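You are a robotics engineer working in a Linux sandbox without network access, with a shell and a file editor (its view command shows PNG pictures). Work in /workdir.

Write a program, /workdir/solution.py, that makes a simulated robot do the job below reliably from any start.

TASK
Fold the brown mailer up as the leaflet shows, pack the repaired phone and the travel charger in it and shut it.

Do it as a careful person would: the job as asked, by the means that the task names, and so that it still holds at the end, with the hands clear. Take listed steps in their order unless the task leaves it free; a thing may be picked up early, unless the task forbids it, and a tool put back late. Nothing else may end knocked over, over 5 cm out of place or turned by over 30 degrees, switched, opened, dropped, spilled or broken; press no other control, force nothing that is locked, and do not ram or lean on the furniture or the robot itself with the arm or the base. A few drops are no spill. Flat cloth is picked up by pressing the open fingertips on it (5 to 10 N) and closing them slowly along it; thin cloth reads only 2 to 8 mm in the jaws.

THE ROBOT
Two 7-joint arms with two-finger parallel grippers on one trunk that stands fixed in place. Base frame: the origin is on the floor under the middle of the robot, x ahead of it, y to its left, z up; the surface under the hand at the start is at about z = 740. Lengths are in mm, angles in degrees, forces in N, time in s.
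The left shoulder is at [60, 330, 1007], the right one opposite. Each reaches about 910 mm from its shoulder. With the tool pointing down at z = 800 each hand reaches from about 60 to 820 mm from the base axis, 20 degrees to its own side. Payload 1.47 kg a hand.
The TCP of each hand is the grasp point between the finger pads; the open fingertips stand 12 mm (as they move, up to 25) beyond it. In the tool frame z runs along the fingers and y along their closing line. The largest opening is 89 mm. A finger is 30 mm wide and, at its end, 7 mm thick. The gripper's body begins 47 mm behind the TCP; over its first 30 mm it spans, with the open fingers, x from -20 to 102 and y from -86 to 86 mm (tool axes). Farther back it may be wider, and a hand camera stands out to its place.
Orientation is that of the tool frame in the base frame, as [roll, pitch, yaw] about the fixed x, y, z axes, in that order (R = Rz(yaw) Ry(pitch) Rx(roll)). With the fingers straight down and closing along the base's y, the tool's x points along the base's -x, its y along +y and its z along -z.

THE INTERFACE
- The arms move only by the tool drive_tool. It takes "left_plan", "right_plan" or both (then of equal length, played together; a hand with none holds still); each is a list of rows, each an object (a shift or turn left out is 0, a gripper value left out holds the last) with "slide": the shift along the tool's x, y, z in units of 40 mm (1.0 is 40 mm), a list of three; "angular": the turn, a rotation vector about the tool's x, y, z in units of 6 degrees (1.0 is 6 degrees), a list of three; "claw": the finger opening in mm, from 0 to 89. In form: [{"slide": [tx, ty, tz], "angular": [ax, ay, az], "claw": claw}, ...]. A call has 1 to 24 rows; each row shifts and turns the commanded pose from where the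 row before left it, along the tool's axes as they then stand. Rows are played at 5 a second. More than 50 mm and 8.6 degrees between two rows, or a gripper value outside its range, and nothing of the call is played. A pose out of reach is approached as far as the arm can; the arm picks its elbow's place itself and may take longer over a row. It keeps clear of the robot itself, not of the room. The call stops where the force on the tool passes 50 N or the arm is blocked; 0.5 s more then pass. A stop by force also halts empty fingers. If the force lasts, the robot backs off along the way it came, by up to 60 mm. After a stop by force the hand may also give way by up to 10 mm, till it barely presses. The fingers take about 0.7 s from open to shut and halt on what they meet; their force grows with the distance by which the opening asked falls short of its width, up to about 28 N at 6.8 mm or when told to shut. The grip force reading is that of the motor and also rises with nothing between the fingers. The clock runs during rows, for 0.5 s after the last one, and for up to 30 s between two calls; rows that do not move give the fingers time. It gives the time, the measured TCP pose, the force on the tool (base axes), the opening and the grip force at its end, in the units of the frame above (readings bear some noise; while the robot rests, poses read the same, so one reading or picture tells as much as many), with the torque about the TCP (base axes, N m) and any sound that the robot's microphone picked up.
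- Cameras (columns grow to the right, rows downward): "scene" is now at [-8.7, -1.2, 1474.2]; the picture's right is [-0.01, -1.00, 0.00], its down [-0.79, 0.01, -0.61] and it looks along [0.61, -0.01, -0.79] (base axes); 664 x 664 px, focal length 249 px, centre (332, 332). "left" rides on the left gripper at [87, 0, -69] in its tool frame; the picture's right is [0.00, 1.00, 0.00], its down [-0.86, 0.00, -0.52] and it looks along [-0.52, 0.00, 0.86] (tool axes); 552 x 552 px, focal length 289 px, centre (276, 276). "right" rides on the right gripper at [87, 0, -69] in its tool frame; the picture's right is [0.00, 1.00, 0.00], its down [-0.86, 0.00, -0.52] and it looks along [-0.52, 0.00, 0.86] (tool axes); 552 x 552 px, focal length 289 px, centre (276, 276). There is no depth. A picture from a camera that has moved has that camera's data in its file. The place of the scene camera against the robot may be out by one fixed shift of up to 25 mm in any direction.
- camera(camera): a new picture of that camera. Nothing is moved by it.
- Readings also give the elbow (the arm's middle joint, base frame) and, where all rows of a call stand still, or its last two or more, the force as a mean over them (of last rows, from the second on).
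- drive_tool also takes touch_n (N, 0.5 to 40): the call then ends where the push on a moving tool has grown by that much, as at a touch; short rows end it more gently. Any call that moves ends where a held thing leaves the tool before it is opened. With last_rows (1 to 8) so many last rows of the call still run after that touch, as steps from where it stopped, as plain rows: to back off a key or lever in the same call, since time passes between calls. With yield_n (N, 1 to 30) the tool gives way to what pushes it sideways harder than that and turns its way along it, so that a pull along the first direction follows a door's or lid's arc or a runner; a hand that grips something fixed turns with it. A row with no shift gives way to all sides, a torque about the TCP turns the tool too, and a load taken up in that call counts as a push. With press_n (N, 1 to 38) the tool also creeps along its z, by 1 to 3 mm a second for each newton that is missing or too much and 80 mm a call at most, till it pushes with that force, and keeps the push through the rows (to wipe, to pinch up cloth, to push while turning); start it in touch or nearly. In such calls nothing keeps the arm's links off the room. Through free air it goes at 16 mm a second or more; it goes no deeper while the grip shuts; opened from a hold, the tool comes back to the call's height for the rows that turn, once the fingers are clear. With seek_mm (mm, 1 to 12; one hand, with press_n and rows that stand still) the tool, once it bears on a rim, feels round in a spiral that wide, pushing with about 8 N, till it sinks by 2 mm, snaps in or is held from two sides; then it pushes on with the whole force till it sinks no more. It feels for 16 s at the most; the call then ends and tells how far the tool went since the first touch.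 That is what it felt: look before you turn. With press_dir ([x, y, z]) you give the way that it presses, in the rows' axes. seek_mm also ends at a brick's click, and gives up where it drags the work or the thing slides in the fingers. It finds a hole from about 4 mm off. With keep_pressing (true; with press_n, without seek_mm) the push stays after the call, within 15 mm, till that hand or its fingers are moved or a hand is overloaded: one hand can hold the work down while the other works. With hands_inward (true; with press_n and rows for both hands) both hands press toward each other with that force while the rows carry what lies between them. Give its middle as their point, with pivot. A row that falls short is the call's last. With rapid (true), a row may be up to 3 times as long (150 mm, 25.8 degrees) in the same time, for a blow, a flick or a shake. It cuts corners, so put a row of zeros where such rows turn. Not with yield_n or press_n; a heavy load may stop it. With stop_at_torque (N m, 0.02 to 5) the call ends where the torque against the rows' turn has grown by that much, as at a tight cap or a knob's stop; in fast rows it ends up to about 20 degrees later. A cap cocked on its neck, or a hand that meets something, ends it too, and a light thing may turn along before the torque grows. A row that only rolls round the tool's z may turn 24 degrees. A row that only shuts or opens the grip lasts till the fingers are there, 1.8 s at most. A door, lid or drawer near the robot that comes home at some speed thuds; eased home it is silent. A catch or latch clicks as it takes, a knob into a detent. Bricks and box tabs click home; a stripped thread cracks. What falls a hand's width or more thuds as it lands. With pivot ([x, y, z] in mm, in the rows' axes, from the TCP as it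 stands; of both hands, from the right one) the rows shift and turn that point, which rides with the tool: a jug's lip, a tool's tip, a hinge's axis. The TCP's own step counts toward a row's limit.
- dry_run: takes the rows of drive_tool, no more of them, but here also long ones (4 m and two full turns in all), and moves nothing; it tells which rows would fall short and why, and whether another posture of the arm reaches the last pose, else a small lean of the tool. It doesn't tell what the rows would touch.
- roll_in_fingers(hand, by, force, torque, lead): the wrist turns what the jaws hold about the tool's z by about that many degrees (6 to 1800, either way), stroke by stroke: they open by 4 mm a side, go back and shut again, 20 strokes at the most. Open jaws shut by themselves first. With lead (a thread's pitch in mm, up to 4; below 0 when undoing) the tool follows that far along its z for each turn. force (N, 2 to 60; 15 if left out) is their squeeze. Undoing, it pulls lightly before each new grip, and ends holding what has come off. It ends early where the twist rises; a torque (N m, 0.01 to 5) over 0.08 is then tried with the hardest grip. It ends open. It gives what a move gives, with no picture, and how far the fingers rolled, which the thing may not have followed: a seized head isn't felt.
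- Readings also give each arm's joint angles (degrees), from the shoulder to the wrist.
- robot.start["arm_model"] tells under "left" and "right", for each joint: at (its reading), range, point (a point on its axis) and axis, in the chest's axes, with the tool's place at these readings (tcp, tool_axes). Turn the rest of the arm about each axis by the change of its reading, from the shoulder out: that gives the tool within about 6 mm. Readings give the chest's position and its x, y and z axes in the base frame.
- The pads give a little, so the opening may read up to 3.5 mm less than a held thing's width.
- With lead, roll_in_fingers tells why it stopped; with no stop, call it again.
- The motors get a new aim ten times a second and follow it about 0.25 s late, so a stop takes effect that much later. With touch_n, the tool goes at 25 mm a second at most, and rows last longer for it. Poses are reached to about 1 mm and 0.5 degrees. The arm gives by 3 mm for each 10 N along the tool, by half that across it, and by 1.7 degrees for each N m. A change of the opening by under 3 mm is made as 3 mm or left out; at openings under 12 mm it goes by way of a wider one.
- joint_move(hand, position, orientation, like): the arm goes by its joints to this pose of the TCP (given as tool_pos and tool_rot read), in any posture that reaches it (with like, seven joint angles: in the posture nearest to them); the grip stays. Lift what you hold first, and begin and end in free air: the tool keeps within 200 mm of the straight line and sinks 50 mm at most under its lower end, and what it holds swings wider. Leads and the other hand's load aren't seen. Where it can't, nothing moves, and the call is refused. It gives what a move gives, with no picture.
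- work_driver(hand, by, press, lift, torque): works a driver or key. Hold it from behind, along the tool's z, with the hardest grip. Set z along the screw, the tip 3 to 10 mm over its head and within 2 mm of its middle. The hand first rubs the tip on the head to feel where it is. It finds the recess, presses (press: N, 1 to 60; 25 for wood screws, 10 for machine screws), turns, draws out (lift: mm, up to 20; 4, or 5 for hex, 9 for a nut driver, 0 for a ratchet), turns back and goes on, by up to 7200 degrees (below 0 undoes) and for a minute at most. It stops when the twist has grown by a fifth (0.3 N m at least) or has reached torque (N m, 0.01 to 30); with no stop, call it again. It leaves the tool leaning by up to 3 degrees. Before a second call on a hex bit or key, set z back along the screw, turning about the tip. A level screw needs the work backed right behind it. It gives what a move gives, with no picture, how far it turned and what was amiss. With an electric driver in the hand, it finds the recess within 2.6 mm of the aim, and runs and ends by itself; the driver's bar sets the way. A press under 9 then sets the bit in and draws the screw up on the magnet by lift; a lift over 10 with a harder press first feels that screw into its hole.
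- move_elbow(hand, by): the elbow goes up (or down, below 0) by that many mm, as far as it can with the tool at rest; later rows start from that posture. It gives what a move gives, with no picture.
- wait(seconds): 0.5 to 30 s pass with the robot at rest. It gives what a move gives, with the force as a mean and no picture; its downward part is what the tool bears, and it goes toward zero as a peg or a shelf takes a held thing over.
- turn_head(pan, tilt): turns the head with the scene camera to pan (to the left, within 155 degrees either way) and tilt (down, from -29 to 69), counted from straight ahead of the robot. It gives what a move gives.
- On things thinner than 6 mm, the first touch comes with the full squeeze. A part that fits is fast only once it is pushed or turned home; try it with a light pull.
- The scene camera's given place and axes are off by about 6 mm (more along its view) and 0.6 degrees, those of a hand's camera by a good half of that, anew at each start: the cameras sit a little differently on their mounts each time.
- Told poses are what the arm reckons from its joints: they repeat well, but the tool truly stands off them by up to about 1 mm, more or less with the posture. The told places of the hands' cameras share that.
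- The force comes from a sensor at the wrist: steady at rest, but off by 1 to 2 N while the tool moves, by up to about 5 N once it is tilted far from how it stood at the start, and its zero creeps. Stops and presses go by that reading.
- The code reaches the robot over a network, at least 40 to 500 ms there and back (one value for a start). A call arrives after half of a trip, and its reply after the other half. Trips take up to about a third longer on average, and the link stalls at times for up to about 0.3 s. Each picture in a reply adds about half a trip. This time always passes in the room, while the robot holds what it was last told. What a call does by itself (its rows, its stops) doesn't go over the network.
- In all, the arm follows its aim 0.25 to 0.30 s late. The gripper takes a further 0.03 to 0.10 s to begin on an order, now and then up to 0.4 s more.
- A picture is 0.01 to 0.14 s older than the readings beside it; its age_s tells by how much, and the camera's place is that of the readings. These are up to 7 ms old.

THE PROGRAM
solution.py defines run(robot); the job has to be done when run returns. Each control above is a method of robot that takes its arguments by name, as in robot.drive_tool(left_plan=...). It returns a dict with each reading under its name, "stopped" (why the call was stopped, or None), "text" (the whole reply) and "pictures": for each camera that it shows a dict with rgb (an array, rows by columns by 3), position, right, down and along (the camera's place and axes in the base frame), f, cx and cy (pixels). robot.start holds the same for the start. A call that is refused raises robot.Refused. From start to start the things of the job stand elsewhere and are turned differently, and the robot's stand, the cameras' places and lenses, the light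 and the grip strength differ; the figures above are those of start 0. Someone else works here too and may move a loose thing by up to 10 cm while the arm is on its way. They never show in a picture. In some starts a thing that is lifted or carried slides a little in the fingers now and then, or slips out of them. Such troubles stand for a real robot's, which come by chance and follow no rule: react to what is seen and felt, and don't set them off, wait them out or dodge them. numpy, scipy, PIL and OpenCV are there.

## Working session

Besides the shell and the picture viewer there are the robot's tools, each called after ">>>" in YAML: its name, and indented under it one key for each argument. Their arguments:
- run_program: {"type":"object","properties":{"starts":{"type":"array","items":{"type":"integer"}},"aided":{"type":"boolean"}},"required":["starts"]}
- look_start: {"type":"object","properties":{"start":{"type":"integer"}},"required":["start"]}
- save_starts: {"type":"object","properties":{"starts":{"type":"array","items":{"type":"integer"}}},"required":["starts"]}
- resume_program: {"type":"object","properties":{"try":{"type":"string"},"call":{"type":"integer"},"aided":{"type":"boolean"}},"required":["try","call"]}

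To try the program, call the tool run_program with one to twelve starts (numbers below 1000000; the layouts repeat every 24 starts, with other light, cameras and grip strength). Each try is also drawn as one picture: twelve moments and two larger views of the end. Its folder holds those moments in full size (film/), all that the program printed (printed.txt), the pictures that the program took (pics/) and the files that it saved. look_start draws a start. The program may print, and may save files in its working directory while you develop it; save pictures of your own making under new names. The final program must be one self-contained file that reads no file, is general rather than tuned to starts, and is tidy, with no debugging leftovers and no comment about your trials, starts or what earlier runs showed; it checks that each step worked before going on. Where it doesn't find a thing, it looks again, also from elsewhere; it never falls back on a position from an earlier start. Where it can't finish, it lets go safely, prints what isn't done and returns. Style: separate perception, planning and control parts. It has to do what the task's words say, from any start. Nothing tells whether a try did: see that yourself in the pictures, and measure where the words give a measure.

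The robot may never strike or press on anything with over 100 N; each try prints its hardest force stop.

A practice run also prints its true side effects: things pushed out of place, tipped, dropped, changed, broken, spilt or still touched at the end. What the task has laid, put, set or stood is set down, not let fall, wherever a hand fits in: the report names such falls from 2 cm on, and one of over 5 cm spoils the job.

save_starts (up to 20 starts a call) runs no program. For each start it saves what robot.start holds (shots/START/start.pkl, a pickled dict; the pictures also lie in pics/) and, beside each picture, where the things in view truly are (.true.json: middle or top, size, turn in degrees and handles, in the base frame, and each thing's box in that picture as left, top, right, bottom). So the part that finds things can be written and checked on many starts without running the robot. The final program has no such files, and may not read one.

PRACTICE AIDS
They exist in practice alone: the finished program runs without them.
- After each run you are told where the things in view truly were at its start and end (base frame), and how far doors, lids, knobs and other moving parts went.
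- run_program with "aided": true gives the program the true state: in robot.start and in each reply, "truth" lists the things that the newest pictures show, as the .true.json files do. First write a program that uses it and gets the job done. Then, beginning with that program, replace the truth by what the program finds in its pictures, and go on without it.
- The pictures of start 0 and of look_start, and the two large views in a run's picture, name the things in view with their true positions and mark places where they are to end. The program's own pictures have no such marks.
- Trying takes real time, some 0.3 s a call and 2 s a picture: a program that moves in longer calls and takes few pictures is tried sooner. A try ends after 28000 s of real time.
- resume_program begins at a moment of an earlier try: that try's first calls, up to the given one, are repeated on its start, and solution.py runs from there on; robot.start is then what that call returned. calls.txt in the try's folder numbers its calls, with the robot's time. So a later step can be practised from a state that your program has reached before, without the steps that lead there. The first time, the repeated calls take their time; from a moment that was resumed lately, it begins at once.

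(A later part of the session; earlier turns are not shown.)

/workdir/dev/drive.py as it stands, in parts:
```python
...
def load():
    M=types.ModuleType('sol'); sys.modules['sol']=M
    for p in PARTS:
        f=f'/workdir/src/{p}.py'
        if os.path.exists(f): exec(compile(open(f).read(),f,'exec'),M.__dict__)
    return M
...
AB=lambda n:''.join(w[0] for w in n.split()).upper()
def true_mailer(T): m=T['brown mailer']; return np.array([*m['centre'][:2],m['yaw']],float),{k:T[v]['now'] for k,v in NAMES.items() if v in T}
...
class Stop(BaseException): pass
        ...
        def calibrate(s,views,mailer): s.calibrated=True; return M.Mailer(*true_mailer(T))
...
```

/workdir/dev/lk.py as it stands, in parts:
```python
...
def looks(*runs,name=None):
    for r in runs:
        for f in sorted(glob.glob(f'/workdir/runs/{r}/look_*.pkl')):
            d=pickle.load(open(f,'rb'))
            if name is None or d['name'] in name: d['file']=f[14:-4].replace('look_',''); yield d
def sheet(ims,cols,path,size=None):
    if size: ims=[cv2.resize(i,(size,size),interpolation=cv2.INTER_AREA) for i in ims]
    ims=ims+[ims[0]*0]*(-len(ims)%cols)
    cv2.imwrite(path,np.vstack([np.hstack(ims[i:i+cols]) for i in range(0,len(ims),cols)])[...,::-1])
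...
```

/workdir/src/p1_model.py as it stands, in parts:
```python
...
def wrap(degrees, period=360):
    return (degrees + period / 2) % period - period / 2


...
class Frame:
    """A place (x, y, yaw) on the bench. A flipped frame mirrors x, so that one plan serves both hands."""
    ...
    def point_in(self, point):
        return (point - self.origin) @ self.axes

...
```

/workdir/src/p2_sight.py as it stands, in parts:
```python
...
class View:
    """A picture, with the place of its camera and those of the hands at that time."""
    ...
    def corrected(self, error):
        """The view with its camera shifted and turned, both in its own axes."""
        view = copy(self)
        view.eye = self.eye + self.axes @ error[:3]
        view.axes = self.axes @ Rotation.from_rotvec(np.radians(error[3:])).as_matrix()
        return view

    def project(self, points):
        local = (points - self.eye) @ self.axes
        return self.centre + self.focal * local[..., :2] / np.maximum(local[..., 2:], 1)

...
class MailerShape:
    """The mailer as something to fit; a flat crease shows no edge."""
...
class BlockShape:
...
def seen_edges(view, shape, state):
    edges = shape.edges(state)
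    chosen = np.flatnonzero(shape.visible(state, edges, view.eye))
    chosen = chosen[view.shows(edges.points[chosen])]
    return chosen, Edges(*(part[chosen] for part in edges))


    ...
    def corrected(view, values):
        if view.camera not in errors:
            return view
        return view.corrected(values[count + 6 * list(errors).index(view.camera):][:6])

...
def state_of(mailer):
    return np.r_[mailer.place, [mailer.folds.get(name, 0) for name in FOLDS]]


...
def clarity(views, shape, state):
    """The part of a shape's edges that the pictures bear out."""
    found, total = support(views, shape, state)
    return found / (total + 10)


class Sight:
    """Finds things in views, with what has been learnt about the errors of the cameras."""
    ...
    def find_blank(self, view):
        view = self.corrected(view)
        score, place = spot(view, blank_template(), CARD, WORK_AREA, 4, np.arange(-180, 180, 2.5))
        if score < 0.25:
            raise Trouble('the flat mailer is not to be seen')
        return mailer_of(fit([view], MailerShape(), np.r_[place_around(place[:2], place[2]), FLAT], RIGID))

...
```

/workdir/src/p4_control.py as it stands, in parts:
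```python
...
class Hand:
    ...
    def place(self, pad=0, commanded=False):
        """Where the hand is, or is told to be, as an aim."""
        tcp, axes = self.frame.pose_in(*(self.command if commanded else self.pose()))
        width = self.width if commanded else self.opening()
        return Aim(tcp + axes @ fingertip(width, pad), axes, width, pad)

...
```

```bash
cd /workdir; cat src/p5_job.py
```

```text
# ======================================================================== the job

class Workplace:
    """The hands and the eyes, and what is known of the things on the bench."""

    def __init__(self, robot):
        self.link = Link(robot)
        self.hands = {name: Hand(self.link, name) for name in SIDES}
        self.sight = Sight()
        self.mailer, self.station, self.things, self.overview = Mailer(STATION, {}), None, {}, []
        self.packed, self.latched, self.charger_side = set(), set(), 1

    def know(self, mailer):
        self.mailer = mailer
        for hand in self.hands.values():
            hand.frame = Frame(mailer.place, flipped=hand.name == 'left')

    def fold(self, name):
        return self.mailer.folds.get(name, 0)

    def pair(self, side):
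        """The hand that works on this side, and the one that holds the mailer meanwhile."""
        return self.hands[side], self.hands['left' if side == 'right' else 'right']

    def view(self, camera):
        picture = self.link.picture(camera)
        return View(camera, picture, {name: (*hand.pose(), hand.opening()) for name, hand in self.hands.items()})

    def look(self, hand, *moved, aim=LOOK_LOW):
        """Finds the mailer anew from above; the folds of the named panels may have changed by any amount."""
        hand.withdraw()
        hand.enter([aim.aside(), aim])
        hand.go([aim])
        view = self.view(hand.name)
        hand.go([aim.aside(z=aim.point[2])])
        self.know(self.sight.follow_mailer([view], self.mailer, moved))

    def hold_down(self, hand, aim, force):
        if hand.hold is not aim:
            hand.withdraw()
            hand.press(aim, force)

    def hold_wall(self, hand, aim):
        if hand.hold is not aim:
            hand.withdraw()
            hand.pinch(aim, 44)
            hand.push((0, 0, -12))

    def free_hands(self):
        for hand in sorted(self.hands.values(), key=lambda hand: hand.hold is not None):
            hand.withdraw()


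# ------------------------------------------------------------------------ getting ready

def survey(work):
    """Finds the loose things, and the mailer while it is flat, with the hands out of the view."""
    for hand in work.hands.values():
        if hand.hold or work.sight.calibrated:
            hand.withdraw()
        hand.rest()
    work.overview = [work.view('scene')]
    if work.station is None:
        work.station = station_behind(bench_edge(work.overview[0]))
        for hand in work.hands.values():
            hand.home = Frame(work.station, flipped=hand.name == 'left')
    if not work.sight.calibrated:
        work.know(work.sight.find_mailer(work.overview))
    work.things = {thing: work.sight.find_thing(work.overview, thing)
                   for thing in (PHONE, CHARGER) if thing not in work.packed}


def plan_carry(work, thing, goals, height, lift, packing):
    """The hand, its aim on the thing, the goal, and the aims that its posture has to suit."""
    place = work.things[thing]
    others = [outline_of(other, at) for other, at in work.things.items() if other != thing]
    for grasp in grasps(thing, place, height, packing):
        fingers = grasp.point[:2] + np.outer((1, -1), grasp.axes[:2, 1]) * (grasp.width / 2 + 12)
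        if any(np.linalg.norm(points[:, None] - fingers, axis=-1).min() < 20 for points in others):
            continue
        options = []
        for hand in work.hands.values():
            for goal in goals(hand):
                for turn in (0, 180, -180):
                    end = vec(*goal[:2], place[2] + wrap(goal[2] - place[2], 180) + turn)
                    way = [carried(grasp, place, place + (end - place) * part).moved(z=lift) for part in (0, 0.5, 1)]
                    aims = [grasp.drawn_back(130), grasp, *way, way[-1].moved(z=-lift)]
                    if packing and way[-1].axes[1, 0] * (end[1] - work.mailer.place[1]) > 0:
                        continue
                    with hand.working_in(WORLD):
                        postures = hand.arm.postures([hand.target(aim) for aim in aims], CARRY_SWINGS)
                    if postures:
                        options.append((postures[0][0] + 0.1 * np.linalg.norm(end - place), hand, end, aims))
        if options:
            yield min(options, key=lambda option: option[0]) + (grasp,)


def take(work, thing, goals, height, lift, packing):
    """Grips a thing, aiming anew as the hand comes near. Gives the hand, its aim and the goal."""
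    plans = list(islice(plan_carry(work, thing, goals, height, lift, packing), 2))
    if not plans:
        raise Trouble(f'no hand gets the {thing.name} to its place')
    _, hand, goal, aims, grasp = min(plans, key=lambda plan: plan[0])
    with hand.working_in(WORLD):
        hand.enter([aim.opened(WIDE) for aim in aims], CARRY_SWINGS)
        for distance in (45, 0):
            believed = work.things[thing]
            place = work.things[thing] = work.sight.find_thing([work.view(hand.name)], thing, believed)
            if np.linalg.norm(place - believed) > 35:
                raise Trouble(f'the {thing.name} has been moved')
            grasp = carried(grasp, believed, place)
            hand.settle()
            if hand.go([grasp.opened(min(WIDE, grasp.width + 28)).drawn_back(distance)], touch=not distance and 4):
                raise Trouble(f'the fingers came down on the {thing.name}')
        hand.hold, hand.pinching = grasp, True
        if abs(hand.grip(0) - grasp.width + 1) > 4:
            raise Trouble(f'the fingers missed the {thing.name}')
    return hand, grasp, goal


def carry(work, thing, goals, packing=False):
    """Takes a thing from where it lies and sets it down at one of the goals."""
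    height, lift = (8, 90) if packing else (4, 30)
    hand, grasp, goal = take(work, thing, goals, height, lift, packing)
    place = work.things[thing]
    with hand.working_in(WORLD):
        held = grasp.opened(0)
        way = [carried(held, place, place + (goal - place) * part).moved(z=lift) for part in (0, 0.5, 1)]
        try:
            hand.go(way, step=25, carrying=True)
            hand.touch_down(way[-1].moved(z=CARD * packing - lift), above=14, below=8)
        finally:
            hand.grip(grasp.width + (5 if packing else 16))
            hand.hold, hand.pinching = None, False
            hand.go([hand.place(commanded=True).drawn_back(150)])


def in_the_way(work):
    """The things that lie on the blank's route or too far off to be taken upright."""
    cover = route_cover(work.mailer.place, work.station)
    return [thing for thing, place in work.things.items() if distance_to(thing, place, cover) < 25
            or min(np.linalg.norm(place[:2] - hand.arm.shoulder[:2]) for hand in work.hands.values()) > 640]


def park(work, thing):
    """Lays a thing aside, in easy reach, where the bench is bare."""
    taken = np.vstack([route_cover(work.mailer.place, work.station)]
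                      + [outline_of(other, at) for other, at in work.things.items() if other != thing])

    @cache
    def spots(hand):
        bare = (spot for spot in parking_spots(thing, work.things[thing], taken, hand.arm)
                if work.sight.is_bare(work.overview, thing, spot, work.things))
        return list(islice(bare, 2))

    carry(work, thing, spots)


def at_station(work):
    offset = work.mailer.place - work.station
    return abs(offset[0]) < 7 and abs(offset[1]) < 12 and abs(wrap(offset[2])) < 3.5 and not in_the_way(work)


def bring_to_station(work):
    """Clears the blank's route, or else slides it a stretch of its way."""
    for thing in in_the_way(work):
        return park(work, thing)
    ways = drag_ways(work.mailer.place, work.station)
    drag_along(work.link, {work.hands[name]: aims for name, aims in ways.items()}, 14)


def calibrate(work):
    """Views of the flat blank from several sides tell how the hand cameras really sit."""
    views = []
    for hand in work.hands.values():
        for aim in CALIBRATION:
            hand.enter([aim])
            views.append(work.view(hand.name))
        hand.withdraw()
    work.know(work.sight.calibrate(views, work.mailer))


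# ------------------------------------------------------------------------ folding

def lift_front_edge(hand, x, radius, angle, preload):
    """A finger pad presses on the cut edge and lifts it by friction, about a crease at that radius."""
    edge = front_edge(x)
    hand.enter([edge.aside(), edge, edge.moved(y=radius / 2, z=radius)])
    hand.touch_down(edge.moved(y=-7), by=[edge.moved(y=-8, z=110)], below=6)
    hand.shift((0, 9, -0.5), step=3)
    hand.push((0, preload, -3), rounds=5, tolerance=1.5)
    if abs(hand.place(edge.pad).point[1] - edge.point[1]) > 5:
        raise Trouble('the finger did not find the edge of the card')
    start = hand.place(edge.pad, commanded=True)
    radius -= GIVE * preload
    crease = start.point + vec(0, radius, 0)
    hand.go([start._replace(point=arc(crease, radius, a, FORWARD)) for a in span(0, angle, np.degrees(7 / radius))])
    hand.link.wait(1)
    off = start._replace(point=arc(crease, radius + 22, angle, FORWARD))
    hand.go([off, off.moved(y=-40), off.moved(y=-40, z=max(0, 130 - off.point[2]))])


def crease(hand, aims, back_to, step=10):
    """Folds a panel beyond its place, lets the crease set, and eases off slowly."""
    hand.go(aims, step=step)
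    hand.link.wait(12)
    hand.go(aims[:back_to:-2], step=15)


def loosen_back(work):
    """Raises the base against the held back wall; let go, the blank rests with its lid off the bench."""
    worker, holder = work.pair('right')
    work.hold_down(holder, HOLD_BACK, (0, -7, -34))
    work.look(worker)
    lift_front_edge(worker, 30, 173.5, 56, 10)
    work.free_hands()


def raise_back(work):
    worker, holder = work.pair('right')
    if work.fold('back') < 45:
        work.hold_down(holder, HOLD_FRONT_OF_BASE, (0, 0, -20))
        work.look(worker)
        aims = [under_lid(angle) for angle in span(max(5, work.fold('back') - 11), 105, 5)]
        worker.enter([aims[0].aside()] + aims[::5])
        worker.go([aims[0].moved(190, -100, 110), aims[0].moved(60, 5, 60), aims[0].moved(45, 5, 15), aims[0]])
        worker.go(aims, step=18)
        work.link.wait(3)
        worker.go([under_lid(angle) for angle in span(100, 40, 10)])
        worker.withdraw()
    work.hold_down(holder, HOLD_FLAP, (0, 0, -25))
    work.look(worker, 'back', aim=LOOK_HIGH)
    aims = [under_lid(angle) for angle in span(work.fold('back') - 16, 143, 5)]
    worker.enter([aims[0].aside()] + aims[::5])
    worker.go([aims[0].moved(190, -60, 30), aims[0].moved(60, 5, 0), aims[0]])
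    worker.go(aims, step=18)
    work.link.wait(12)
    worker.go([under_lid(angle) for angle in span(135, 62, 10)])
    worker.shift((130, 0, 0))


def loosen_front(work):
    worker, holder = work.pair('right')
    work.hold_down(holder, HOLD_BACK_OF_BASE, (0, -7, -34))
    work.look(worker)
    lift_front_edge(worker, 45, 60.5, 88, 12)


def push_front(worker, first, last, dwell):
    aims = [on_front(angle) for angle in span(first, last, 5)]
    worker.enter([aims[0].aside()] + aims[::6])
    worker.go([aims[0].moved(0, -25, 90), aims[0].moved(0, -18, 0), aims[0]])
    worker.go(aims, step=10)
    worker.link.wait(dwell)
    clear = on_front(100).moved(y=-35, z=12)
    worker.go([on_front(angle) for angle in span(last, 100, 5)] + [clear], step=10)
    worker.shift((0, 0, 60))


def raise_front(work):
    worker, holder = work.pair('right')
    if holder.hold is not HOLD_BACK_OF_BASE:
        work.hold_down(holder, HOLD_BACK_OF_BASE, (0, -7, -34))
        work.look(worker)
    push_front(worker, max(39, work.fold('front') - 10), 145, 12)


def fold_ears(work, side):
    worker, holder = work.pair(side)
    worker.withdraw()
    work.hold_down(holder, HOLD_BASE, (0, 0, -25))
    work.look(worker)
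    walls = [wall for wall in ('back', 'front') if work.fold(f'{side} {wall} ear') <= 80]
    worker.enter([on_ear(walls[0], 0).aside()] + [on_ear(wall, angle) for wall in walls for angle in (0, 70, 150)])
    for wall in walls:
        start, end = on_ear(wall, 0, gap=10), on_ear(wall, 70)
        worker.go([start.moved(70, 0, 80), start.moved(35, 0, 10), start])
        worker.go([on_ear(wall, angle) for angle in span(0, 152, 8)], step=10)
        work.link.wait(12)
        worker.go([on_ear(wall, angle) for angle in span(142, 70, 10)] + [end.moved(40, 0, 15), end.moved(70, 0, 70)],
                  step=20)


def straighten_front(work):
    worker, holder = work.pair('left')
    worker.withdraw()
    work.hold_down(holder, HOLD_BASE, (0, 0, -25))
    push_front(worker, work.fold('front') - 12, 97, 3)


def hold_for_rolling(work, holder):
    """Takes hold of the mailer so that its back wall stands upright, and gives the line that it tilts about."""
    if holder.name in work.latched:
        work.hold_wall(holder, PINCH_SIDE)
        return vec(98, 0, 0)
    if not holder.pinching:
        holder.withdraw()
        upright = on_lid_corner(88, work.fold('lid'))
        holder.pinch(on_lid_corner(work.fold('back'), work.fold('lid')), 56, [upright], aside=(20, 160))
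        holder.go([upright], step=6, turn=4)
        holder.push((0, 0, -10))
    return vec(226, 0, 0)


def roll_side(work, side):
    """Rolls a side flap up, over the ears and down inside, till its tabs click into the base."""
    worker, holder = work.pair(side)
    worker.withdraw()
    pivot = hold_for_rolling(work, holder)
    work.look(worker, f'{side} outer')
    aims = [under_flap(angle) for angle in span(21, 90, 5)]
    worker.enter([aims[0].aside()] + aims[::4] + rolling()[::2] + squeezing()[-1:], swings=(55, 62, 70))
    worker.go([aims[0].moved(60, 0, 90), aims[0].moved(50, 0, 10)])
    holder.ease()
    level = holder.place(commanded=True)
    holder.go([level.turned(rot('y', np.degrees(66 / (226 + pivot[0]))), pivot)], step=12, turn=3)
    worker.go(aims[:1])
    holder.go([level], step=10, turn=3)
    holder.push((0, 0, -12))
    clicks = work.link.clicks
    worker.go(aims, step=12)
    worker.go(rolling(), step=6)
    worker.hold, worker.pinching = PINCH_SIDE.moved(), True
    worker.go(squeezing(), step=3)
    for lean in (4, 8, 0, -5, 6, 0):
        if worker.opening() > 11 or lean == 0:
            worker.go([worker.place(commanded=True)._replace(axes=tool(0, lean, FORWARD))], turn=2)
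    for _ in range(6):
        if work.link.clicks < clicks + 2 and worker.force()[2] < 36:
            worker.shift((0, 0, -4), step=2)
    if work.link.clicks >= clicks + 2:
        work.latched.add(side)


def fold_wing(work, side):
    worker, holder = work.pair(side)
    worker.withdraw()
    work.hold_wall(holder, PINCH_FRONT)
    work.look(worker, aim=LOOK_HIGH)
    start, end = on_wing(0, gap=14), on_wing(70)
    worker.enter([start.aside(20), start, on_wing(80), on_wing(160)], swings=(0, 20, 40))
    worker.go([start.moved(70, 12, 0), start])
    worker.go([on_wing(angle) for angle in span(0, 160, 8)], step=10)
    work.link.wait(12)
    worker.go([on_wing(angle) for angle in span(150, 70, 10)] + [end.moved(80, 0, 10)], step=15)


def lid_angle(work):
    """How far the lid leans from upright toward the front."""
    return work.fold('back') + work.fold('lid') - 90


def fold_tuck(work):
    """Bends the tuck flap forward while the lid swings back, which leaves the tray open."""
    worker, holder = work.pair('right')
    worker.withdraw()
    work.hold_wall(holder, PINCH_FRONT)
    work.look(worker, 'lid', 'tuck', aim=LOOK_HIGH)
    first, last = vec(lid_angle(work), lid_angle(work) + work.fold('tuck')), vec(-75, 68)
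    aims = [on_tuck(*(first + (last - first) * part)) for part in np.linspace(0, 1, 17)]
    worker.pinch(aims[0], 44, aims[4::4], swings=(40, 55, 70), aside=(0, 280))
    worker.go(aims, step=10, turn=5)
    work.link.wait(12)
    worker.go([on_tuck(*(last * part)) for part in np.linspace(1, 0.6, 6)], step=10, turn=5)
    worker.grip(30)
    worker.hold, worker.pinching = None, False
    clear = worker.place(commanded=True).drawn_back(70)
    worker.go([clear, clear._replace(point=vec(*clear.point[:2], max(clear.point[2], 240)))])


# ------------------------------------------------------------------------ packing and shutting

def pack(work, thing):
    survey(work)
    if not work.packed:
        work.charger_side = 1 if work.things[CHARGER][1] < work.mailer.place[1] else -1
    x, y, yaw = thing.seat
    seat = vec(*Frame(work.mailer.place).point_out(vec(x * work.charger_side, y, 0))[:2], work.mailer.place[2] + yaw)
    carry(work, thing, lambda hand: [seat], packing=True)
    work.packed.add(thing)


def is_shut(work):
    return lid_angle(work) > 82


def shut(work):
    worker, holder = work.pair('left')
    worker.withdraw()
    work.hold_down(holder, HOLD_RIM, (0, 0, -12))
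    work.look(worker, 'lid', aim=LOOK_HIGH)
    aims = [shutting(angle) for angle in span(lid_angle(work) - 5, 96, 3)]
    worker.enter([aims[0].aside(aims[0].point[1], aims[0].point[2] + 40)] + aims[::8], swings=(20, 40, 55))
    worker.go([aims[0].moved(z=32), aims[0]])
    worker.go(aims, step=10)
    worker.shift((0, 0, 60), step=8)
    work.free_hands()


# ------------------------------------------------------------------------ the sequence

Step = namedtuple('Step', 'words do check done tries', defaults=(3,))


def steps(work):
    def looking(side, *panels, aim=LOOK_LOW):
        return partial(work.look, work.hands[side], *panels, aim=aim)

    def folded(angle, *panels):
        return lambda: all(work.fold(panel) > angle for panel in panels)

    yield Step('find the mailer, the phone and the charger', partial(work.link.call, 'turn_head', pan=0, tilt=55),
               partial(survey, work), lambda: work.things)
    yield Step('bring the mailer to the hands', partial(bring_to_station, work), partial(survey, work),
               partial(at_station, work), 18)
    yield Step('measure the mailer', partial(calibrate, work), work.free_hands, lambda: work.sight.calibrated)
    yield Step('loosen the back wall', partial(loosen_back, work), looking('right', 'back'), folded(10, 'back'), 5)
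    yield Step('raise the back wall', partial(raise_back, work), looking('right', 'back', aim=LOOK_HIGH),
               folded(74, 'back'))
    yield Step('loosen the front wall', partial(loosen_front, work), looking('right', 'front'), folded(36, 'front'),
               5)
    yield Step('raise the front wall', partial(raise_front, work), looking('right', 'front'), folded(76, 'front'))
    for side in SIDES:
        ears = f'{side} back ear', f'{side} front ear'
        yield Step(f'fold the {side} ears in', partial(fold_ears, work, side), looking(side, *ears), folded(80, *ears))
    yield Step('set the front wall upright', partial(straighten_front, work), looking('left', 'front'),
               folded(82, 'front'))
    for side in SIDES:
        yield Step(f'roll the {side} wall in', partial(roll_side, work, side),
                   looking(side, f'{side} outer', f'{side} top', f'{side} inner'),
                   lambda side=side: side in work.latched)
    for side in reversed(SIDES):
        yield Step(f'fold the {side} wing in', partial(fold_wing, work, side),
                   looking(side, f'{side} wing', aim=LOOK_HIGH), folded(84, f'{side} wing'))
    yield Step('fold the tuck flap', partial(fold_tuck, work), looking('right', 'lid', 'tuck', aim=LOOK_HIGH),
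               folded(76, 'tuck'))
    for thing in (PHONE, CHARGER):
        yield Step(f'pack the {thing.name}', partial(pack, work, thing), looking('right', aim=LOOK_HIGH),
                   lambda thing=thing: thing in work.packed, 6)
    yield Step('shut the lid', partial(shut, work), looking('left', 'lid', aim=LOOK_HIGH), partial(is_shut, work))


def attempt(action, words):
    try:
        action()
        return True
    except Trouble as trouble:
        print(f'Trouble while trying to {words}: {trouble}.')
        return False


def carry_out(work, step):
    """Does a step, and does it again while a look at the result shows that it is not done."""
    for _ in range(step.tries):
        if step.done():
            return True
        if not attempt(step.do, step.words):
            attempt(work.free_hands, 'let go')
        attempt(step.check, 'look')
    return step.done()


def run(robot):
    work = Workplace(robot)
    todo = list(steps(work))
    while todo and carry_out(work, todo[0]):
        todo.pop(0)
    attempt(work.free_hands, 'let go')
    print('Not done: ' + '; '.join(step.words for step in todo) + '.' if todo else 'The mailer is packed and shut.')
```

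```bash
cd /workdir; cat dev/drive.py dev/smoke.py dev/rs.sh dev/lk.py dev/v1.py dev/v2.py; cat solution.py; ls runs | tail -20; ls runs/070_start3 | head -80
```

```text
"""Development driver: runs the parts in src with logging, optional truth instead of vision, and resumable states."""
import os,sys,pickle,time,types,traceback,numpy as np
np.set_printoptions(precision=1,suppress=True,linewidth=220)
PARTS=['p1_model','p2_sight','p3_plan','p4_control','p5_job']
def source(): return ''.join(open(f'/workdir/src/{p}.py').read() for p in PARTS if os.path.exists(f'/workdir/src/{p}.py'))
def load():
    M=types.ModuleType('sol'); sys.modules['sol']=M
    for p in PARTS:
        f=f'/workdir/src/{p}.py'
        if os.path.exists(f): exec(compile(open(f).read(),f,'exec'),M.__dict__)
    return M
NAMES={'front':'front wall','back':'back wall','lid':'lid','tuck':'tuck flap'}
for s in('left','right'):
    NAMES.update({f'{s} {k}':f'{s} {v}' for k,v in {'front ear':'front ear','back ear':'back ear','outer':'outer wall','top':'wall top','inner':'inner wall','wing':'lid wing'}.items()})
THING={'phone':'repaired phone','charger':'travel charger'}
AB=lambda n:''.join(w[0] for w in n.split()).upper()
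def true_mailer(T): m=T['brown mailer']; return np.array([*m['centre'][:2],m['yaw']],float),{k:T[v]['now'] for k,v in NAMES.items() if v in T}
def true_thing(T,name): t=T[THING[name]]; return np.array([*t['centre'][:2],t['yaw']],float)
class Stop(BaseException): pass
def run(robot,truth=True,resume=None,until=None,patch=None,skip=(),record=True,strict=False):
    M=load(); T={}; log=open('log.txt','w',buffering=1); t0=time.time(); S=types.SimpleNamespace(n=0,shown={},work=None,rec=0,step='')
    def upd(r):
        for t in r.get('truth') or []: T[t['name'].replace('brown mailer ','')]=t
    upd(robot.start)
    def changes():
        if 'brown mailer' not in T or S.work is None: return ''
        p,f=true_mailer(T); q=S.work.mailer.place; d=M.Frame(q).point_in(np.r_[p[:2],740])[:2]; dy=M.wrap(p[2]-q[2])
        now={AB(k):round(v) for k,v in f.items()}; now['box']=f'({d[0]:.0f},{d[1]:.0f},{dy:.0f})'; now['tilt']=T['brown mailer']['tilt']
        for n in THING:
            if THING[n] in T: t=T[THING[n]]; now[n]=f"({t['centre'][0]:.0f},{t['centre'][1]:.0f},{t['centre'][2]-740:.0f},{t['yaw']:.0f},t{t['tilt']})"
        out=' '.join(f'{k}={v}' for k,v in now.items() if S.shown.get(k,0)!=v); S.shown=now; return out
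    call=M.Link.call
    def logged(self,name,**k):
        try: r=call(self,name,**k)
        except M.Trouble as e: log.write(f'   {e}\n'[:300]); raise
        S.n+=1; upd(r); hs=[h for h in('left','right') if h+'_plan' in k or k.get('hand')==h]; where=''
        fr=[f for f in traceback.extract_stack() if f.filename.endswith('p5_job.py')]
        if S.work:
            for h in hs:
                H=S.work.hands[h]; where+=f' {h[0]}{H.place().point} w{H.opening():.0f} F{H.force()}'
                if name=='joint_move': where+=f' q{H.reading("joint angles").round().astype(int)}'
            for h,H in S.work.hands.items():
                if h not in hs and H.hold: where+=f' [{h[0]}F{H.force().round().astype(int)}]'
        extra=[l[:160] for l in r['text'].split('\n') if 'heard' in l or 'out of reach' in l]+(['touch' if 'as was asked' in r['stopped'] else r['stopped'][:130]] if r.get('stopped') else [])
        log.write(f"{S.n} t{self.readings['time_s']:.0f} {fr[-1].name if fr else ''}:{fr[-1].lineno if fr else ''} {name[:5]}{where} {changes()} {' | '.join(extra)}\n")
        return r
    M.Link.call=logged
    if not hasattr(M,'View'): M.View=lambda camera,picture,hands,*a: (camera,picture,hands)
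    view=M.Workplace.view
    def viewed(self,camera):
        v=view(self,camera); S.last=S.__dict__.get('last',[])[-7:]+[(v,dict(camera=camera,picture=S.pic,hands={n:(*h.pose(),h.opening()) for n,h in self.hands.items()},
            joints={n:h.reading('joint angles') for n,h in self.hands.items()},truth=dict(T),call=S.n))]
        return v
    M.Workplace.view=viewed
    pic=M.Link.picture
    def pictured(self,c): S.pic=pic(self,c); return S.pic
    M.Link.picture=pictured
    def plain(a):
        if isinstance(a,M.Mailer): return ('Mailer',a.place,dict(a.folds))
        if isinstance(a,M.Thing): return ('Thing',a.name)
        if isinstance(a,dict): return {plain(k):plain(v) for k,v in a.items()}
        return a
    class TrueSight:
        calibrated=False
        def follow_mailer(s,views,mailer,moved): p,f=true_mailer(T); return M.Mailer(p,{**mailer.folds,**f})
        def find_mailer(s,views,*a): return M.Mailer(*true_mailer(T))
        def calibrate(s,views,mailer): s.calibrated=True; return M.Mailer(*true_mailer(T))
        def find_thing(s,views,thing,near=None,*a):
            p=true_thing(T,thing.name)
            if near is not None: p[2]=near[2]+M.wrap(p[2]-near[2],180)
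            return p
        def is_bare(s,views,thing,spot,things): return -330<spot[1]<380
    if truth: M.Sight=TrueSight
    def wrapped(name,f):
        def g(self,views,*a,**k):
            data=[d for v in views for w,d in S.last if w is v]; t=time.time(); res=None
            try: res=f(self,views,*a,**k); return res
            finally:
                if record and data:
                    S.rec+=1; pickle.dump(dict(name=name,views=data,args=[plain(x) for x in a],step=S.step,result=plain(res)),open(f'look_{S.rec:03d}.pkl','wb'))
                msg=''
                if isinstance(res,M.Mailer):
                    msg=f'{res.place} '+' '.join(f'{AB(k)}={v:.0f}' for k,v in res.folds.items() if abs(v)>3)
                    if T and not truth:
                        p,fo=true_mailer(T); e=res.place-p; e[2]=M.wrap(e[2]); msg+=f' ERR {e} '+' '.join(f'{AB(k)}{res.folds.get(k,0)-v:+.0f}' for k,v in fo.items() if abs(res.folds.get(k,0)-v)>3)
                elif isinstance(res,np.ndarray) and isinstance(a[0],M.Thing):
                    msg=f'{a[0].name} {res}'
                    if THING[a[0].name] in T and not truth: e=res[:3]-true_thing(T,a[0].name); e[2]=M.wrap(e[2],180); msg+=f' ERR {e}'
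                else: msg=str(res)
                log.write(f'   SEEN {S.rec} {name} {msg} ({time.time()-t:.1f}s)\n')
        return g
    for name in('follow_mailer','find_mailer','calibrate','find_thing','held_thing','packed_thing'):
        if hasattr(M.Sight,name): setattr(M.Sight,name,wrapped(name,getattr(M.Sight,name)))
    init=M.Workplace.__init__
    def inited(self,robot): init(self,robot); S.work=self
    M.Workplace.__init__=inited
    def save(work,tag):
        holds={id(v):k for k,v in M.__dict__.items() if isinstance(v,M.Aim)}
        st=dict(T=T,n=S.n,step=S.step,model={k:S.model[k] for k in('arm_model','chest position')},
                work={k:v for k,v in work.__dict__.items() if k not in('link','hands','sight','overview')},sight=work.sight.__dict__,overview=work.overview,
                hands={n:dict(home=h.home,width=h.width,zero=h.zero,command=h.command,pinching=h.pinching,hold=holds.get(id(h.hold),h.hold)) for n,h in work.hands.items()})
        pickle.dump(st,open(f'state_{S.n}.pkl','wb'))
    carry_out=M.carry_out
    def carried_out(work,step):
        if step.words==until: raise Stop
        if step.words in skip or (S.skipping and step.words!=S.skipping): return True
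        S.skipping=None; S.step=step.words
        def do():
            save(work,step.words); log.write(f'=== {step.words} (resume at {S.n})\n'); n=S.start=S.n
            if strict and S.prev==step.words and 'bring' not in step.words and 'pack' not in step.words: print('RETRY needed:',step.words); raise Stop
            S.prev=step.words
            try: step.do()
            except M.Trouble as e:
                log.write(f'   TROUBLE {e}\n')
                if strict and not('phone' in str(e) or 'charger' in str(e) or 'slipped' in str(e)): print(n,'TROUBLE',e); raise Stop
                raise
        def check():
            try: step.check()
            finally:
                if 'bring' not in step.words or step.done(): print(f'{S.start} {step.words}:',' '.join(f'{AB(k)}={v:.0f}' for k,v in work.mailer.folds.items() if abs(v-S.folds.get(k,0))>3)); S.folds=dict(work.mailer.folds)
        return carry_out(work,step._replace(do=do,check=check))
    M.carry_out=carried_out; S.skipping=S.prev=None; S.folds={}; S.model=robot.start
    if resume:
        st=pickle.load(open('/workdir/runs/'+resume,'rb')); T.update(st['T']); S.n=st['n']; S.skipping=st['step']; S.model=st['model']
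        if 'left_tool_pos' not in robot.start: robot.start.update(robot.wait(seconds=.5)); S.n+=1
        robot.start.update(st['model'])
        def restore(work,robot):
            inited(work,robot)
            work.__dict__.update(st['work']); work.sight.__dict__.update(st['sight']); work.overview=st['overview']; work.know(work.mailer); S.folds=dict(work.mailer.folds)
            for n,d in st['hands'].items():
                work.hands[n].__dict__.update(d)
                if isinstance(d['hold'],str): work.hands[n].hold=getattr(M,d['hold'])
            if 'truth' in robot.start and truth:
                work.link.picture('scene'); work.know(M.Mailer(*true_mailer(T)))
        M.Workplace.__init__=restore
    S.T=T; S.log=log
    if patch: patch(M,S)
    try: M.run(robot)
    except Stop: pass
    print(f'{S.n} calls, {time.time()-t0:.0f} s')
"""Runs every step once on a mock robot, to catch slips of the pen."""
import drive,pickle,sys,os,builtins,dis,types,numpy as np
from scipy.spatial.transform import Rotation as Ro
os.chdir('/tmp'); M=drive.load()
def names(c):
    for i in dis.get_instructions(c):
        if i.opname=='LOAD_GLOBAL': yield i.argval
    for k in c.co_consts:
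        if isinstance(k,types.CodeType): yield from names(k)
used=set(names(compile(drive.source(),'x','exec')))
print('undefined:',[n for n in used if n not in M.__dict__ and not hasattr(builtins,n)])
if len(sys.argv)>1: sys.exit()
class Robot:
    class Refused(Exception): pass
    def __init__(s): s.start=pickle.load(open('/workdir/shots/0/start.pkl','rb')); s.r=dict(s.start); s.n=0; s.held=2.7
    def reply(s,stopped=None): s.n+=1; s.r={**s.r,'stopped':stopped,'text':''}; return s.r
    def drive_tool(s,touch_n=None,**k):
        s.r=dict(s.r)
        for h in('left','right'):
            p,R=np.array(s.r[h+'_tool_pos']),Ro.from_euler('xyz',s.r[h+'_tool_rot'],degrees=True); rows=k.get(h+'_plan',[]); assert len(rows)<=24
            for row in rows:
                d=np.array(row.get('slide',[0,0,0]))*40; assert np.linalg.norm(d)<=50
                p=p+R.apply(d); R=R*Ro.from_rotvec(np.array(row.get('angular',[0,0,0]))*6,degrees=True)
                if 'claw' in row: assert 0<=row['claw']<=89; s.r[h+'_grip_width']=row['claw'] or s.held
            s.r[h+'_tool_pos'],s.r[h+'_tool_rot']=p,R.as_euler('xyz',degrees=True)
        return s.reply('as was asked' if touch_n and touch_n<=2 else None)
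    def joint_move(s,hand,position,orientation,like): s.r={**s.r,hand+'_tool_pos':position,hand+'_tool_rot':orientation}; return s.reply()
    def camera(s,camera): return s.reply()
    def wait(s,seconds): return s.reply()
    def turn_head(s,pan,tilt): return s.reply()
class Sight:
    calibrated=False
    def __getattr__(s,n):
        if n=='find_thing': return lambda v,t,near=None,*a: M.vec(*{'phone':(600,-220,30),'charger':(520,-300,10)}[t.name]) if near is None else near
        if n=='is_bare': return lambda *a:True
        if n in('held_thing','packed_thing'): return lambda v,t,near,*a:near
        def f(*a,**k): s.calibrated|=n=='calibrate'; return w.mailer
        return f
M.Sight=Sight; M.View=lambda *a:a; M.bench_edge=lambda v:300
r=Robot(); w=M.Workplace(r); w.know(M.Mailer(M.vec(500,130,20),{}))
for st in M.steps(w):
    n=r.n; r.held=49 if 'phone' in st.words else 52 if 'charger' in st.words else 45 if 'bring' in st.words else 2.7
    for f in(st.do,st.check,st.done):
        try: f()
        except M.Trouble as e: print('  trouble in',st.words,':',e)
    F=dict(w.mailer.folds)
    for key,d in {'loosen the back':{'back':28},'raise the back':{'back':82},'loosen the front':{'front':50},'raise the front':{'front':84},'tuck':{'lid':-40,'tuck':84}}.items():
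        if key in st.words: F.update(d)
    if 'roll' in st.words: w.latched.add(st.words.split()[2])
    w.know(M.Mailer(M.vec(455,3,-89),F) if 'find' not in st.words else w.mailer); print(r.n-n,end=' ')
print('=',r.n)
#!/bin/bash
# writes a dev solution.py: rs.sh "<arguments of drive.run>"
cat > /workdir/solution.py <<EOT
import sys; sys.path.insert(0,'/workdir/dev')
import drive
def run(robot): drive.run(robot,$1)
EOT
import pickle,glob,cv2,numpy as np
def looks(*runs,name=None):
    for r in runs:
        for f in sorted(glob.glob(f'/workdir/runs/{r}/look_*.pkl')):
            d=pickle.load(open(f,'rb'))
            if name is None or d['name'] in name: d['file']=f[14:-4].replace('look_',''); yield d
def sheet(ims,cols,path,size=None):
    if size: ims=[cv2.resize(i,(size,size),interpolation=cv2.INTER_AREA) for i in ims]
    ims=ims+[ims[0]*0]*(-len(ims)%cols)
    cv2.imwrite(path,np.vstack([np.hstack(ims[i:i+cols]) for i in range(0,len(ims),cols)])[...,::-1])
def label(im,t): im=np.ascontiguousarray(im).copy(); cv2.putText(im,t,(4,18),0,.55,(0,255,255),1,cv2.LINE_AA); return im
import drive,pickle,json,numpy as np,time
M=drive.load()
def start(s):
    S=pickle.load(open(f'/workdir/shots/{s}/start.pkl','rb'))
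    T={t['name']:t for f in('scene','left','right') for t in json.load(open(f'/workdir/shots/{s}/pics/000_{f}.true.json'))['things']}
    H={h:(np.array(S[h+'_tool_pos']),M.Rotation.from_euler('xyz',S[h+'_tool_rot'],degrees=True).as_matrix(),88.8) for h in M.SIDES}
    return {c:M.View(c,S['pictures'][c],H) for c in S['pictures']},T
if __name__=='__main__':
  for s in range(24):
    V,T=start(s); v=V['scene']; t=time.time(); q,p=M.spot_blank(v); t1=time.time()-t; tr=drive.true_mailer(T)[0]
    st=M.fit([v],M.MailerShape(),np.r_[p,np.zeros(16)],np.r_[10,10,4,np.full(16,.01)],scales=(1.5,1,1,1)); f,n=M.support([v],M.MailerShape(),st)
    e=lambda p:np.r_[p[:2]-tr[:2],M.wrap(p[2]-tr[2])]
    print(s,f'{q:.2f}',e(p),e(st),f'{f/n:.2f} {t1:.1f}s {time.time()-t-t1:.1f}s')
from v1 import *
for s in range(24):
    V,T=start(s); v=V['scene']; S=M.Sight(); m=S.find_blank(v); off=m.place-drive.true_mailer(T)[0]; off[2]=0; out=''; t=time.time()
    for th in(M.PHONE,M.CHARGER):
        if drive.THING[th.name] not in T: continue
        tr=drive.true_thing(T,th.name)
        try: p=S.find_thing(v,th); e=p-tr-off; e[2]=M.wrap(e[2],180)
        except M.Trouble: e='none'
        out+=f' | {e} {S.debug[0]:.2f} {S.debug[1]:.2f} shown{v.shows(np.r_[tr[:2]+off[:2],755][None])[0]:d}'
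    print(s,out,f'{time.time()-t:.1f}s')
import sys; sys.path.insert(0,'/workdir/dev')
import drive
def run(robot): drive.run(robot,resume='069_start3/state_231.pkl',strict=True)
055_start9
056_start9
057_start21
057_start33
057_start57
058_start2
058_start3
059_start3
060_start2
061_start2
062_start12
063_start12
064_start12
065_start12
066_start12
067_start12
068_start12
069_start12
069_start3
070_start3
calls.txt
film
film.png
log.txt
look_001.pkl
look_002.pkl
look_003.pkl
look_004.pkl
look_005.pkl
look_006.pkl
look_007.pkl
look_008.pkl
look_009.pkl
look_010.pkl
look_011.pkl
look_012.pkl
look_013.pkl
look_014.pkl
look_015.pkl
look_016.pkl
look_017.pkl
look_018.pkl
look_019.pkl
look_020.pkl
look_021.pkl
look_022.pkl
look_023.pkl
look_024.pkl
look_025.pkl
look_026.pkl
look_027.pkl
pics
printed.txt
solution.py
state_232.pkl
state_245.pkl
state_278.pkl
state_311.pkl
state_324.pkl
state_367.pkl
state_410.pkl
state_438.pkl
state_467.pkl
state_488.pkl
state_511.pkl
state_530.pkl
```

```bash
cd /workdir/dev; cat > v3.py <<'E'
from lk import *
import drive
M=drive.load()
for d in looks('069_start3','070_start3','069_start12','064_start12','061_start2','059_start3'):
    print(d['file'],d['name'],[v['camera'][0] for v in d['views']],d['step'],[a if not isinstance(a,tuple) or a[0]!='Mailer' else 'M' for a in d['args']])
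E
python v3.py | cut -c1-170 | head -150
```

```text
069_start3/001 find_mailer ['s'] find the mailer, the phone and the charger []
069_start3/002 find_thing ['s'] find the mailer, the phone and the charger [('Thing', 'phone')]
069_start3/003 find_thing ['s'] find the mailer, the phone and the charger [('Thing', 'charger')]
069_start3/004 find_thing ['r'] bring the mailer to the hands [('Thing', 'phone'), array([509., -77., -32.])]
069_start3/005 find_thing ['r'] bring the mailer to the hands [('Thing', 'phone'), array([509., -77., -32.])]
069_start3/006 find_mailer ['s'] bring the mailer to the hands []
069_start3/007 find_thing ['s'] bring the mailer to the hands [('Thing', 'phone')]
069_start3/008 find_thing ['s'] bring the mailer to the hands [('Thing', 'charger')]
069_start3/009 find_thing ['r'] bring the mailer to the hands [('Thing', 'charger'), array([723., 188.,  41.])]
069_start3/010 find_thing ['r'] bring the mailer to the hands [('Thing', 'charger'), array([723., 188.,  41.])]
069_start3/011 find_mailer ['s'] bring the mailer to the hands []
069_start3/012 find_thing ['s'] bring the mailer to the hands [('Thing', 'phone')]
069_start3/013 find_thing ['s'] bring the mailer to the hands [('Thing', 'charger')]
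069_start3/014 find_mailer ['s'] bring the mailer to the hands []
069_start3/015 find_thing ['s'] bring the mailer to the hands [('Thing', 'phone')]
069_start3/016 find_thing ['s'] bring the mailer to the hands [('Thing', 'charger')]
069_start3/017 find_mailer ['s'] bring the mailer to the hands []
069_start3/018 find_thing ['s'] bring the mailer to the hands [('Thing', 'phone')]
069_start3/019 find_thing ['s'] bring the mailer to the hands [('Thing', 'charger')]
069_start3/020 find_mailer ['s'] bring the mailer to the hands []
069_start3/021 find_thing ['s'] bring the mailer to the hands [('Thing', 'phone')]
069_start3/022 find_thing ['s'] bring the mailer to the hands [('Thing', 'charger')]
069_start3/023 find_mailer ['s'] bring the mailer to the hands []
069_start3/024 find_thing ['s'] bring the mailer to the hands [('Thing', 'phone')]
069_start3/025 find_thing ['s'] bring the mailer to the hands [('Thing', 'charger')]
069_start3/026 find_mailer ['s'] bring the mailer to the hands []
069_start3/027 find_thing ['s'] bring the mailer to the hands [('Thing', 'phone')]
069_start3/028 find_thing ['s'] bring the mailer to the hands [('Thing', 'charger')]
069_start3/029 find_mailer ['s'] bring the mailer to the hands []
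069_start3/030 find_thing ['s'] bring the mailer to the hands [('Thing', 'phone')]
069_start3/031 find_thing ['s'] bring the mailer to the hands [('Thing', 'charger')]
069_start3/032 calibrate ['r', 'r', 'r', 'l', 'l', 'l'] measure the mailer ['M']Traceback (most recent call last):
  File "/workdir/dev/v3.py", line 5, in <module>
    print(d['file'],d['name'],[v['camera'][0] for v in d['views']],d['step'],[a if not isinstance(a,tuple) or a[0]!='Mailer' else 'M' for a in d['args']])
                                                                                                              ~^^^
IndexError: tuple index out of range
```

```bash
cd /workdir/dev; cat > v3.py <<'E'
from lk import *
import drive
M=drive.load()
from collections import Counter
for r in ('069_start3','070_start3','069_start12','064_start12','061_start2','060_start2','059_start3'):
    print(r,Counter((d['name'],''.join(v['camera'][0] for v in d['views'])) for d in looks(r)))
for d in looks('069_start3','070_start3',name=['follow_mailer']):
    print(d['file'],[v['camera'][0] for v in d['views']],d['step'],d['args'][1])
E
python v3.py | cut -c1-250
```

```text
069_start3 Counter({('find_thing', 's'): 18, ('find_mailer', 's'): 9, ('follow_mailer', 'r'): 8, ('find_thing', 'r'): 4, ('calibrate', 'rrrlll'): 1})
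070_start3 Counter({('follow_mailer', 'r'): 11, ('follow_mailer', 'l'): 9, ('find_thing', 'r'): 4, ('find_thing', 's'): 3})
069_start12 Counter({('find_thing', 's'): 16, ('find_mailer', 's'): 8, ('find_thing', 'r'): 4, ('calibrate', 'rrrlll'): 1})
064_start12 Counter({('find_thing', 's'): 18, ('find_mailer', 's'): 9, ('follow_mailer', 'r'): 7, ('find_thing', 'r'): 4, ('calibrate', 'rrrlll'): 1})
061_start2 Counter({('find_thing', 's'): 38, ('find_mailer', 's'): 19, ('find_thing', 'r'): 4})
060_start2 Counter({('find_thing', 's'): 2, ('find_thing', 'r'): 2, ('find_mailer', 's'): 1})
059_start3 Counter({('find_mailer', 's'): 13, ('find_thing', 's'): 2, ('find_thing', 'r'): 2})
069_start3/033 ['r'] loosen the back wall ()
069_start3/034 ['r'] loosen the back wall ('back',)
069_start3/035 ['r'] raise the back wall ()
069_start3/036 ['r'] raise the back wall ('back',)
069_start3/037 ['r'] raise the back wall ('back',)
069_start3/038 ['r'] loosen the front wall ()
069_start3/039 ['r'] loosen the front wall ('front',)
069_start3/040 ['r'] raise the front wall ('front',)
070_start3/001 ['r'] raise the front wall ('front',)
070_start3/002 ['r'] fold the right ears in ()
070_start3/003 ['r'] fold the right ears in ('right back ear', 'right front ear')
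070_start3/004 ['l'] fold the left ears in ()
070_start3/005 ['l'] fold the left ears in ('left back ear', 'left front ear')
070_start3/006 ['l'] set the front wall upright ('front',)
070_start3/007 ['r'] roll the right wall in ('right outer',)
070_start3/008 ['r'] roll the right wall in ('right outer', 'right top', 'right inner')
070_start3/009 ['l'] roll the left wall in ('left outer',)
070_start3/010 ['l'] roll the left wall in ('left outer', 'left top', 'left inner')
070_start3/011 ['l'] fold the left wing in ()
070_start3/012 ['l'] fold the left wing in ('left wing',)
070_start3/013 ['r'] fold the right wing in ()
070_start3/014 ['r'] fold the right wing in ('right wing',)
070_start3/015 ['r'] fold the tuck flap ('lid', 'tuck')
070_start3/016 ['r'] fold the tuck flap ('lid', 'tuck')
070_start3/021 ['r'] pack the phone ()
070_start3/025 ['r'] pack the charger ()
070_start3/026 ['l'] shut the lid ('lid',)
070_start3/027 ['l'] shut the lid ('lid',)
```

```bash
cd /workdir/dev; cat > v4.py <<'E'
from lk import *
import drive,time,sys
M=drive.load()
def view(d): return M.View(d['camera'],d['picture'],d['hands'])
def truth(d): return M.Mailer(*drive.true_mailer(d['truth']))
def err(m,t):
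    e=np.r_[M.Frame(t.place).point_in(np.r_[m.place[:2],740])[:2],M.wrap(m.place[2]-t.place[2])]
    return f'{e} '+' '.join(f'{drive.AB(k)}{m.folds.get(k,0)-v:+.0f}' for k,v in t.folds.items() if abs(m.folds.get(k,0)-v)>3)
def draw(v,rgb,shape,state,col=(0,255,0)):
    im=np.ascontiguousarray(rgb).copy(); _,e=M.seen_edges(v,shape,state)
    im=cv2.resize(im,None,fx=2,fy=2,interpolation=cv2.INTER_CUBIC)
    for p in v.project(e.points): cv2.circle(im,tuple(np.round((p*2+.5)*4).astype(int)),3,col,-1,cv2.LINE_AA,2)
    return im
def calibrated(run):
    L=list(looks(run)); c=[i for i,d in enumerate(L) if d['name']=='calibrate'][0]
    sc=[d for d in L[:c] if d['name']=='find_mailer'][-1]['views'][0]
    S=M.Sight(); t=time.time(); b=S.find_blank(view(sc)); tr=truth(L[c]['views'][0]); print('blank',err(b,tr))
    vs=[view(v) for v in L[c]['views']]+[view(sc)]
    m=S.calibrate(vs,b); print('calibrated',err(m,tr),f'{time.time()-t:.1f}s',{k:v.round(2) for k,v in S.errors.items()})
    print('clarity',[round(M.clarity([S.corrected(v)],M.MailerShape(),M.state_of(m)),2) for v in vs])
    return S,m,L[c]['views']+[sc]
if __name__=='__main__':
    for run in('069_start3','069_start12','064_start12'):
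        S,m,D=calibrated(run)
    sheet([cv2.resize(draw(S.corrected(view(d)),d['picture']['rgb'],M.MailerShape(),M.state_of(m)),(660,660),interpolation=cv2.INTER_AREA) for d in D[:6]],3,'a.png')
E
python v4.py
```

```text
blank [ 7.5  6.  -0.2] 
calibrated [ 0.7 -0.4 -0.1]  2.1s {'scene': array([-5.9,  2.9, 13.6, -0.3, -0.1, -0.1]), 'left': array([ 1.6, -3.3,  0.7,  0. , -0.3,  0.2]), 'right': array([-1.1, -1.8,  0.4, -0. ,  0.2,  0. ])}
clarity [np.float64(0.67), np.float64(0.71), np.float64(0.7), np.float64(0.66), np.float64(0.62), np.float64(0.62), np.float64(0.68)]
blank [-1.8 20.1  0.7] 
calibrated [-0.4 -0.4  0.6]  2.2s {'scene': array([ 1.9, 14.3,  4.7, -0.1, -0. ,  0.1]), 'left': array([-0.7,  0.6, -1.6, -0.3, -0.4,  0. ]), 'right': array([-0.4,  1.9,  8.4, -0.1,  0.2, -0.1])}
clarity [np.float64(0.6), np.float64(0.56), np.float64(0.57), np.float64(0.64), np.float64(0.59), np.float64(0.63), np.float64(0.71)]
blank [-1.8 18.7  0.1] 
calibrated [-1.4 -0.6  0.1]  2.2s {'scene': array([ 1.7, 13.9,  5.7, -0.1, -0.1,  0. ]), 'left': array([-0.8,  0.8, -1.4, -0.3, -0.4, -0.1]), 'right': array([-0.6,  2.1,  8.5, -0. ,  0.3, -0.2])}
clarity [np.float64(0.58), np.float64(0.57), np.float64(0.57), np.float64(0.64), np.float64(0.57), np.float64(0.63), np.float64(0.67)]
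```

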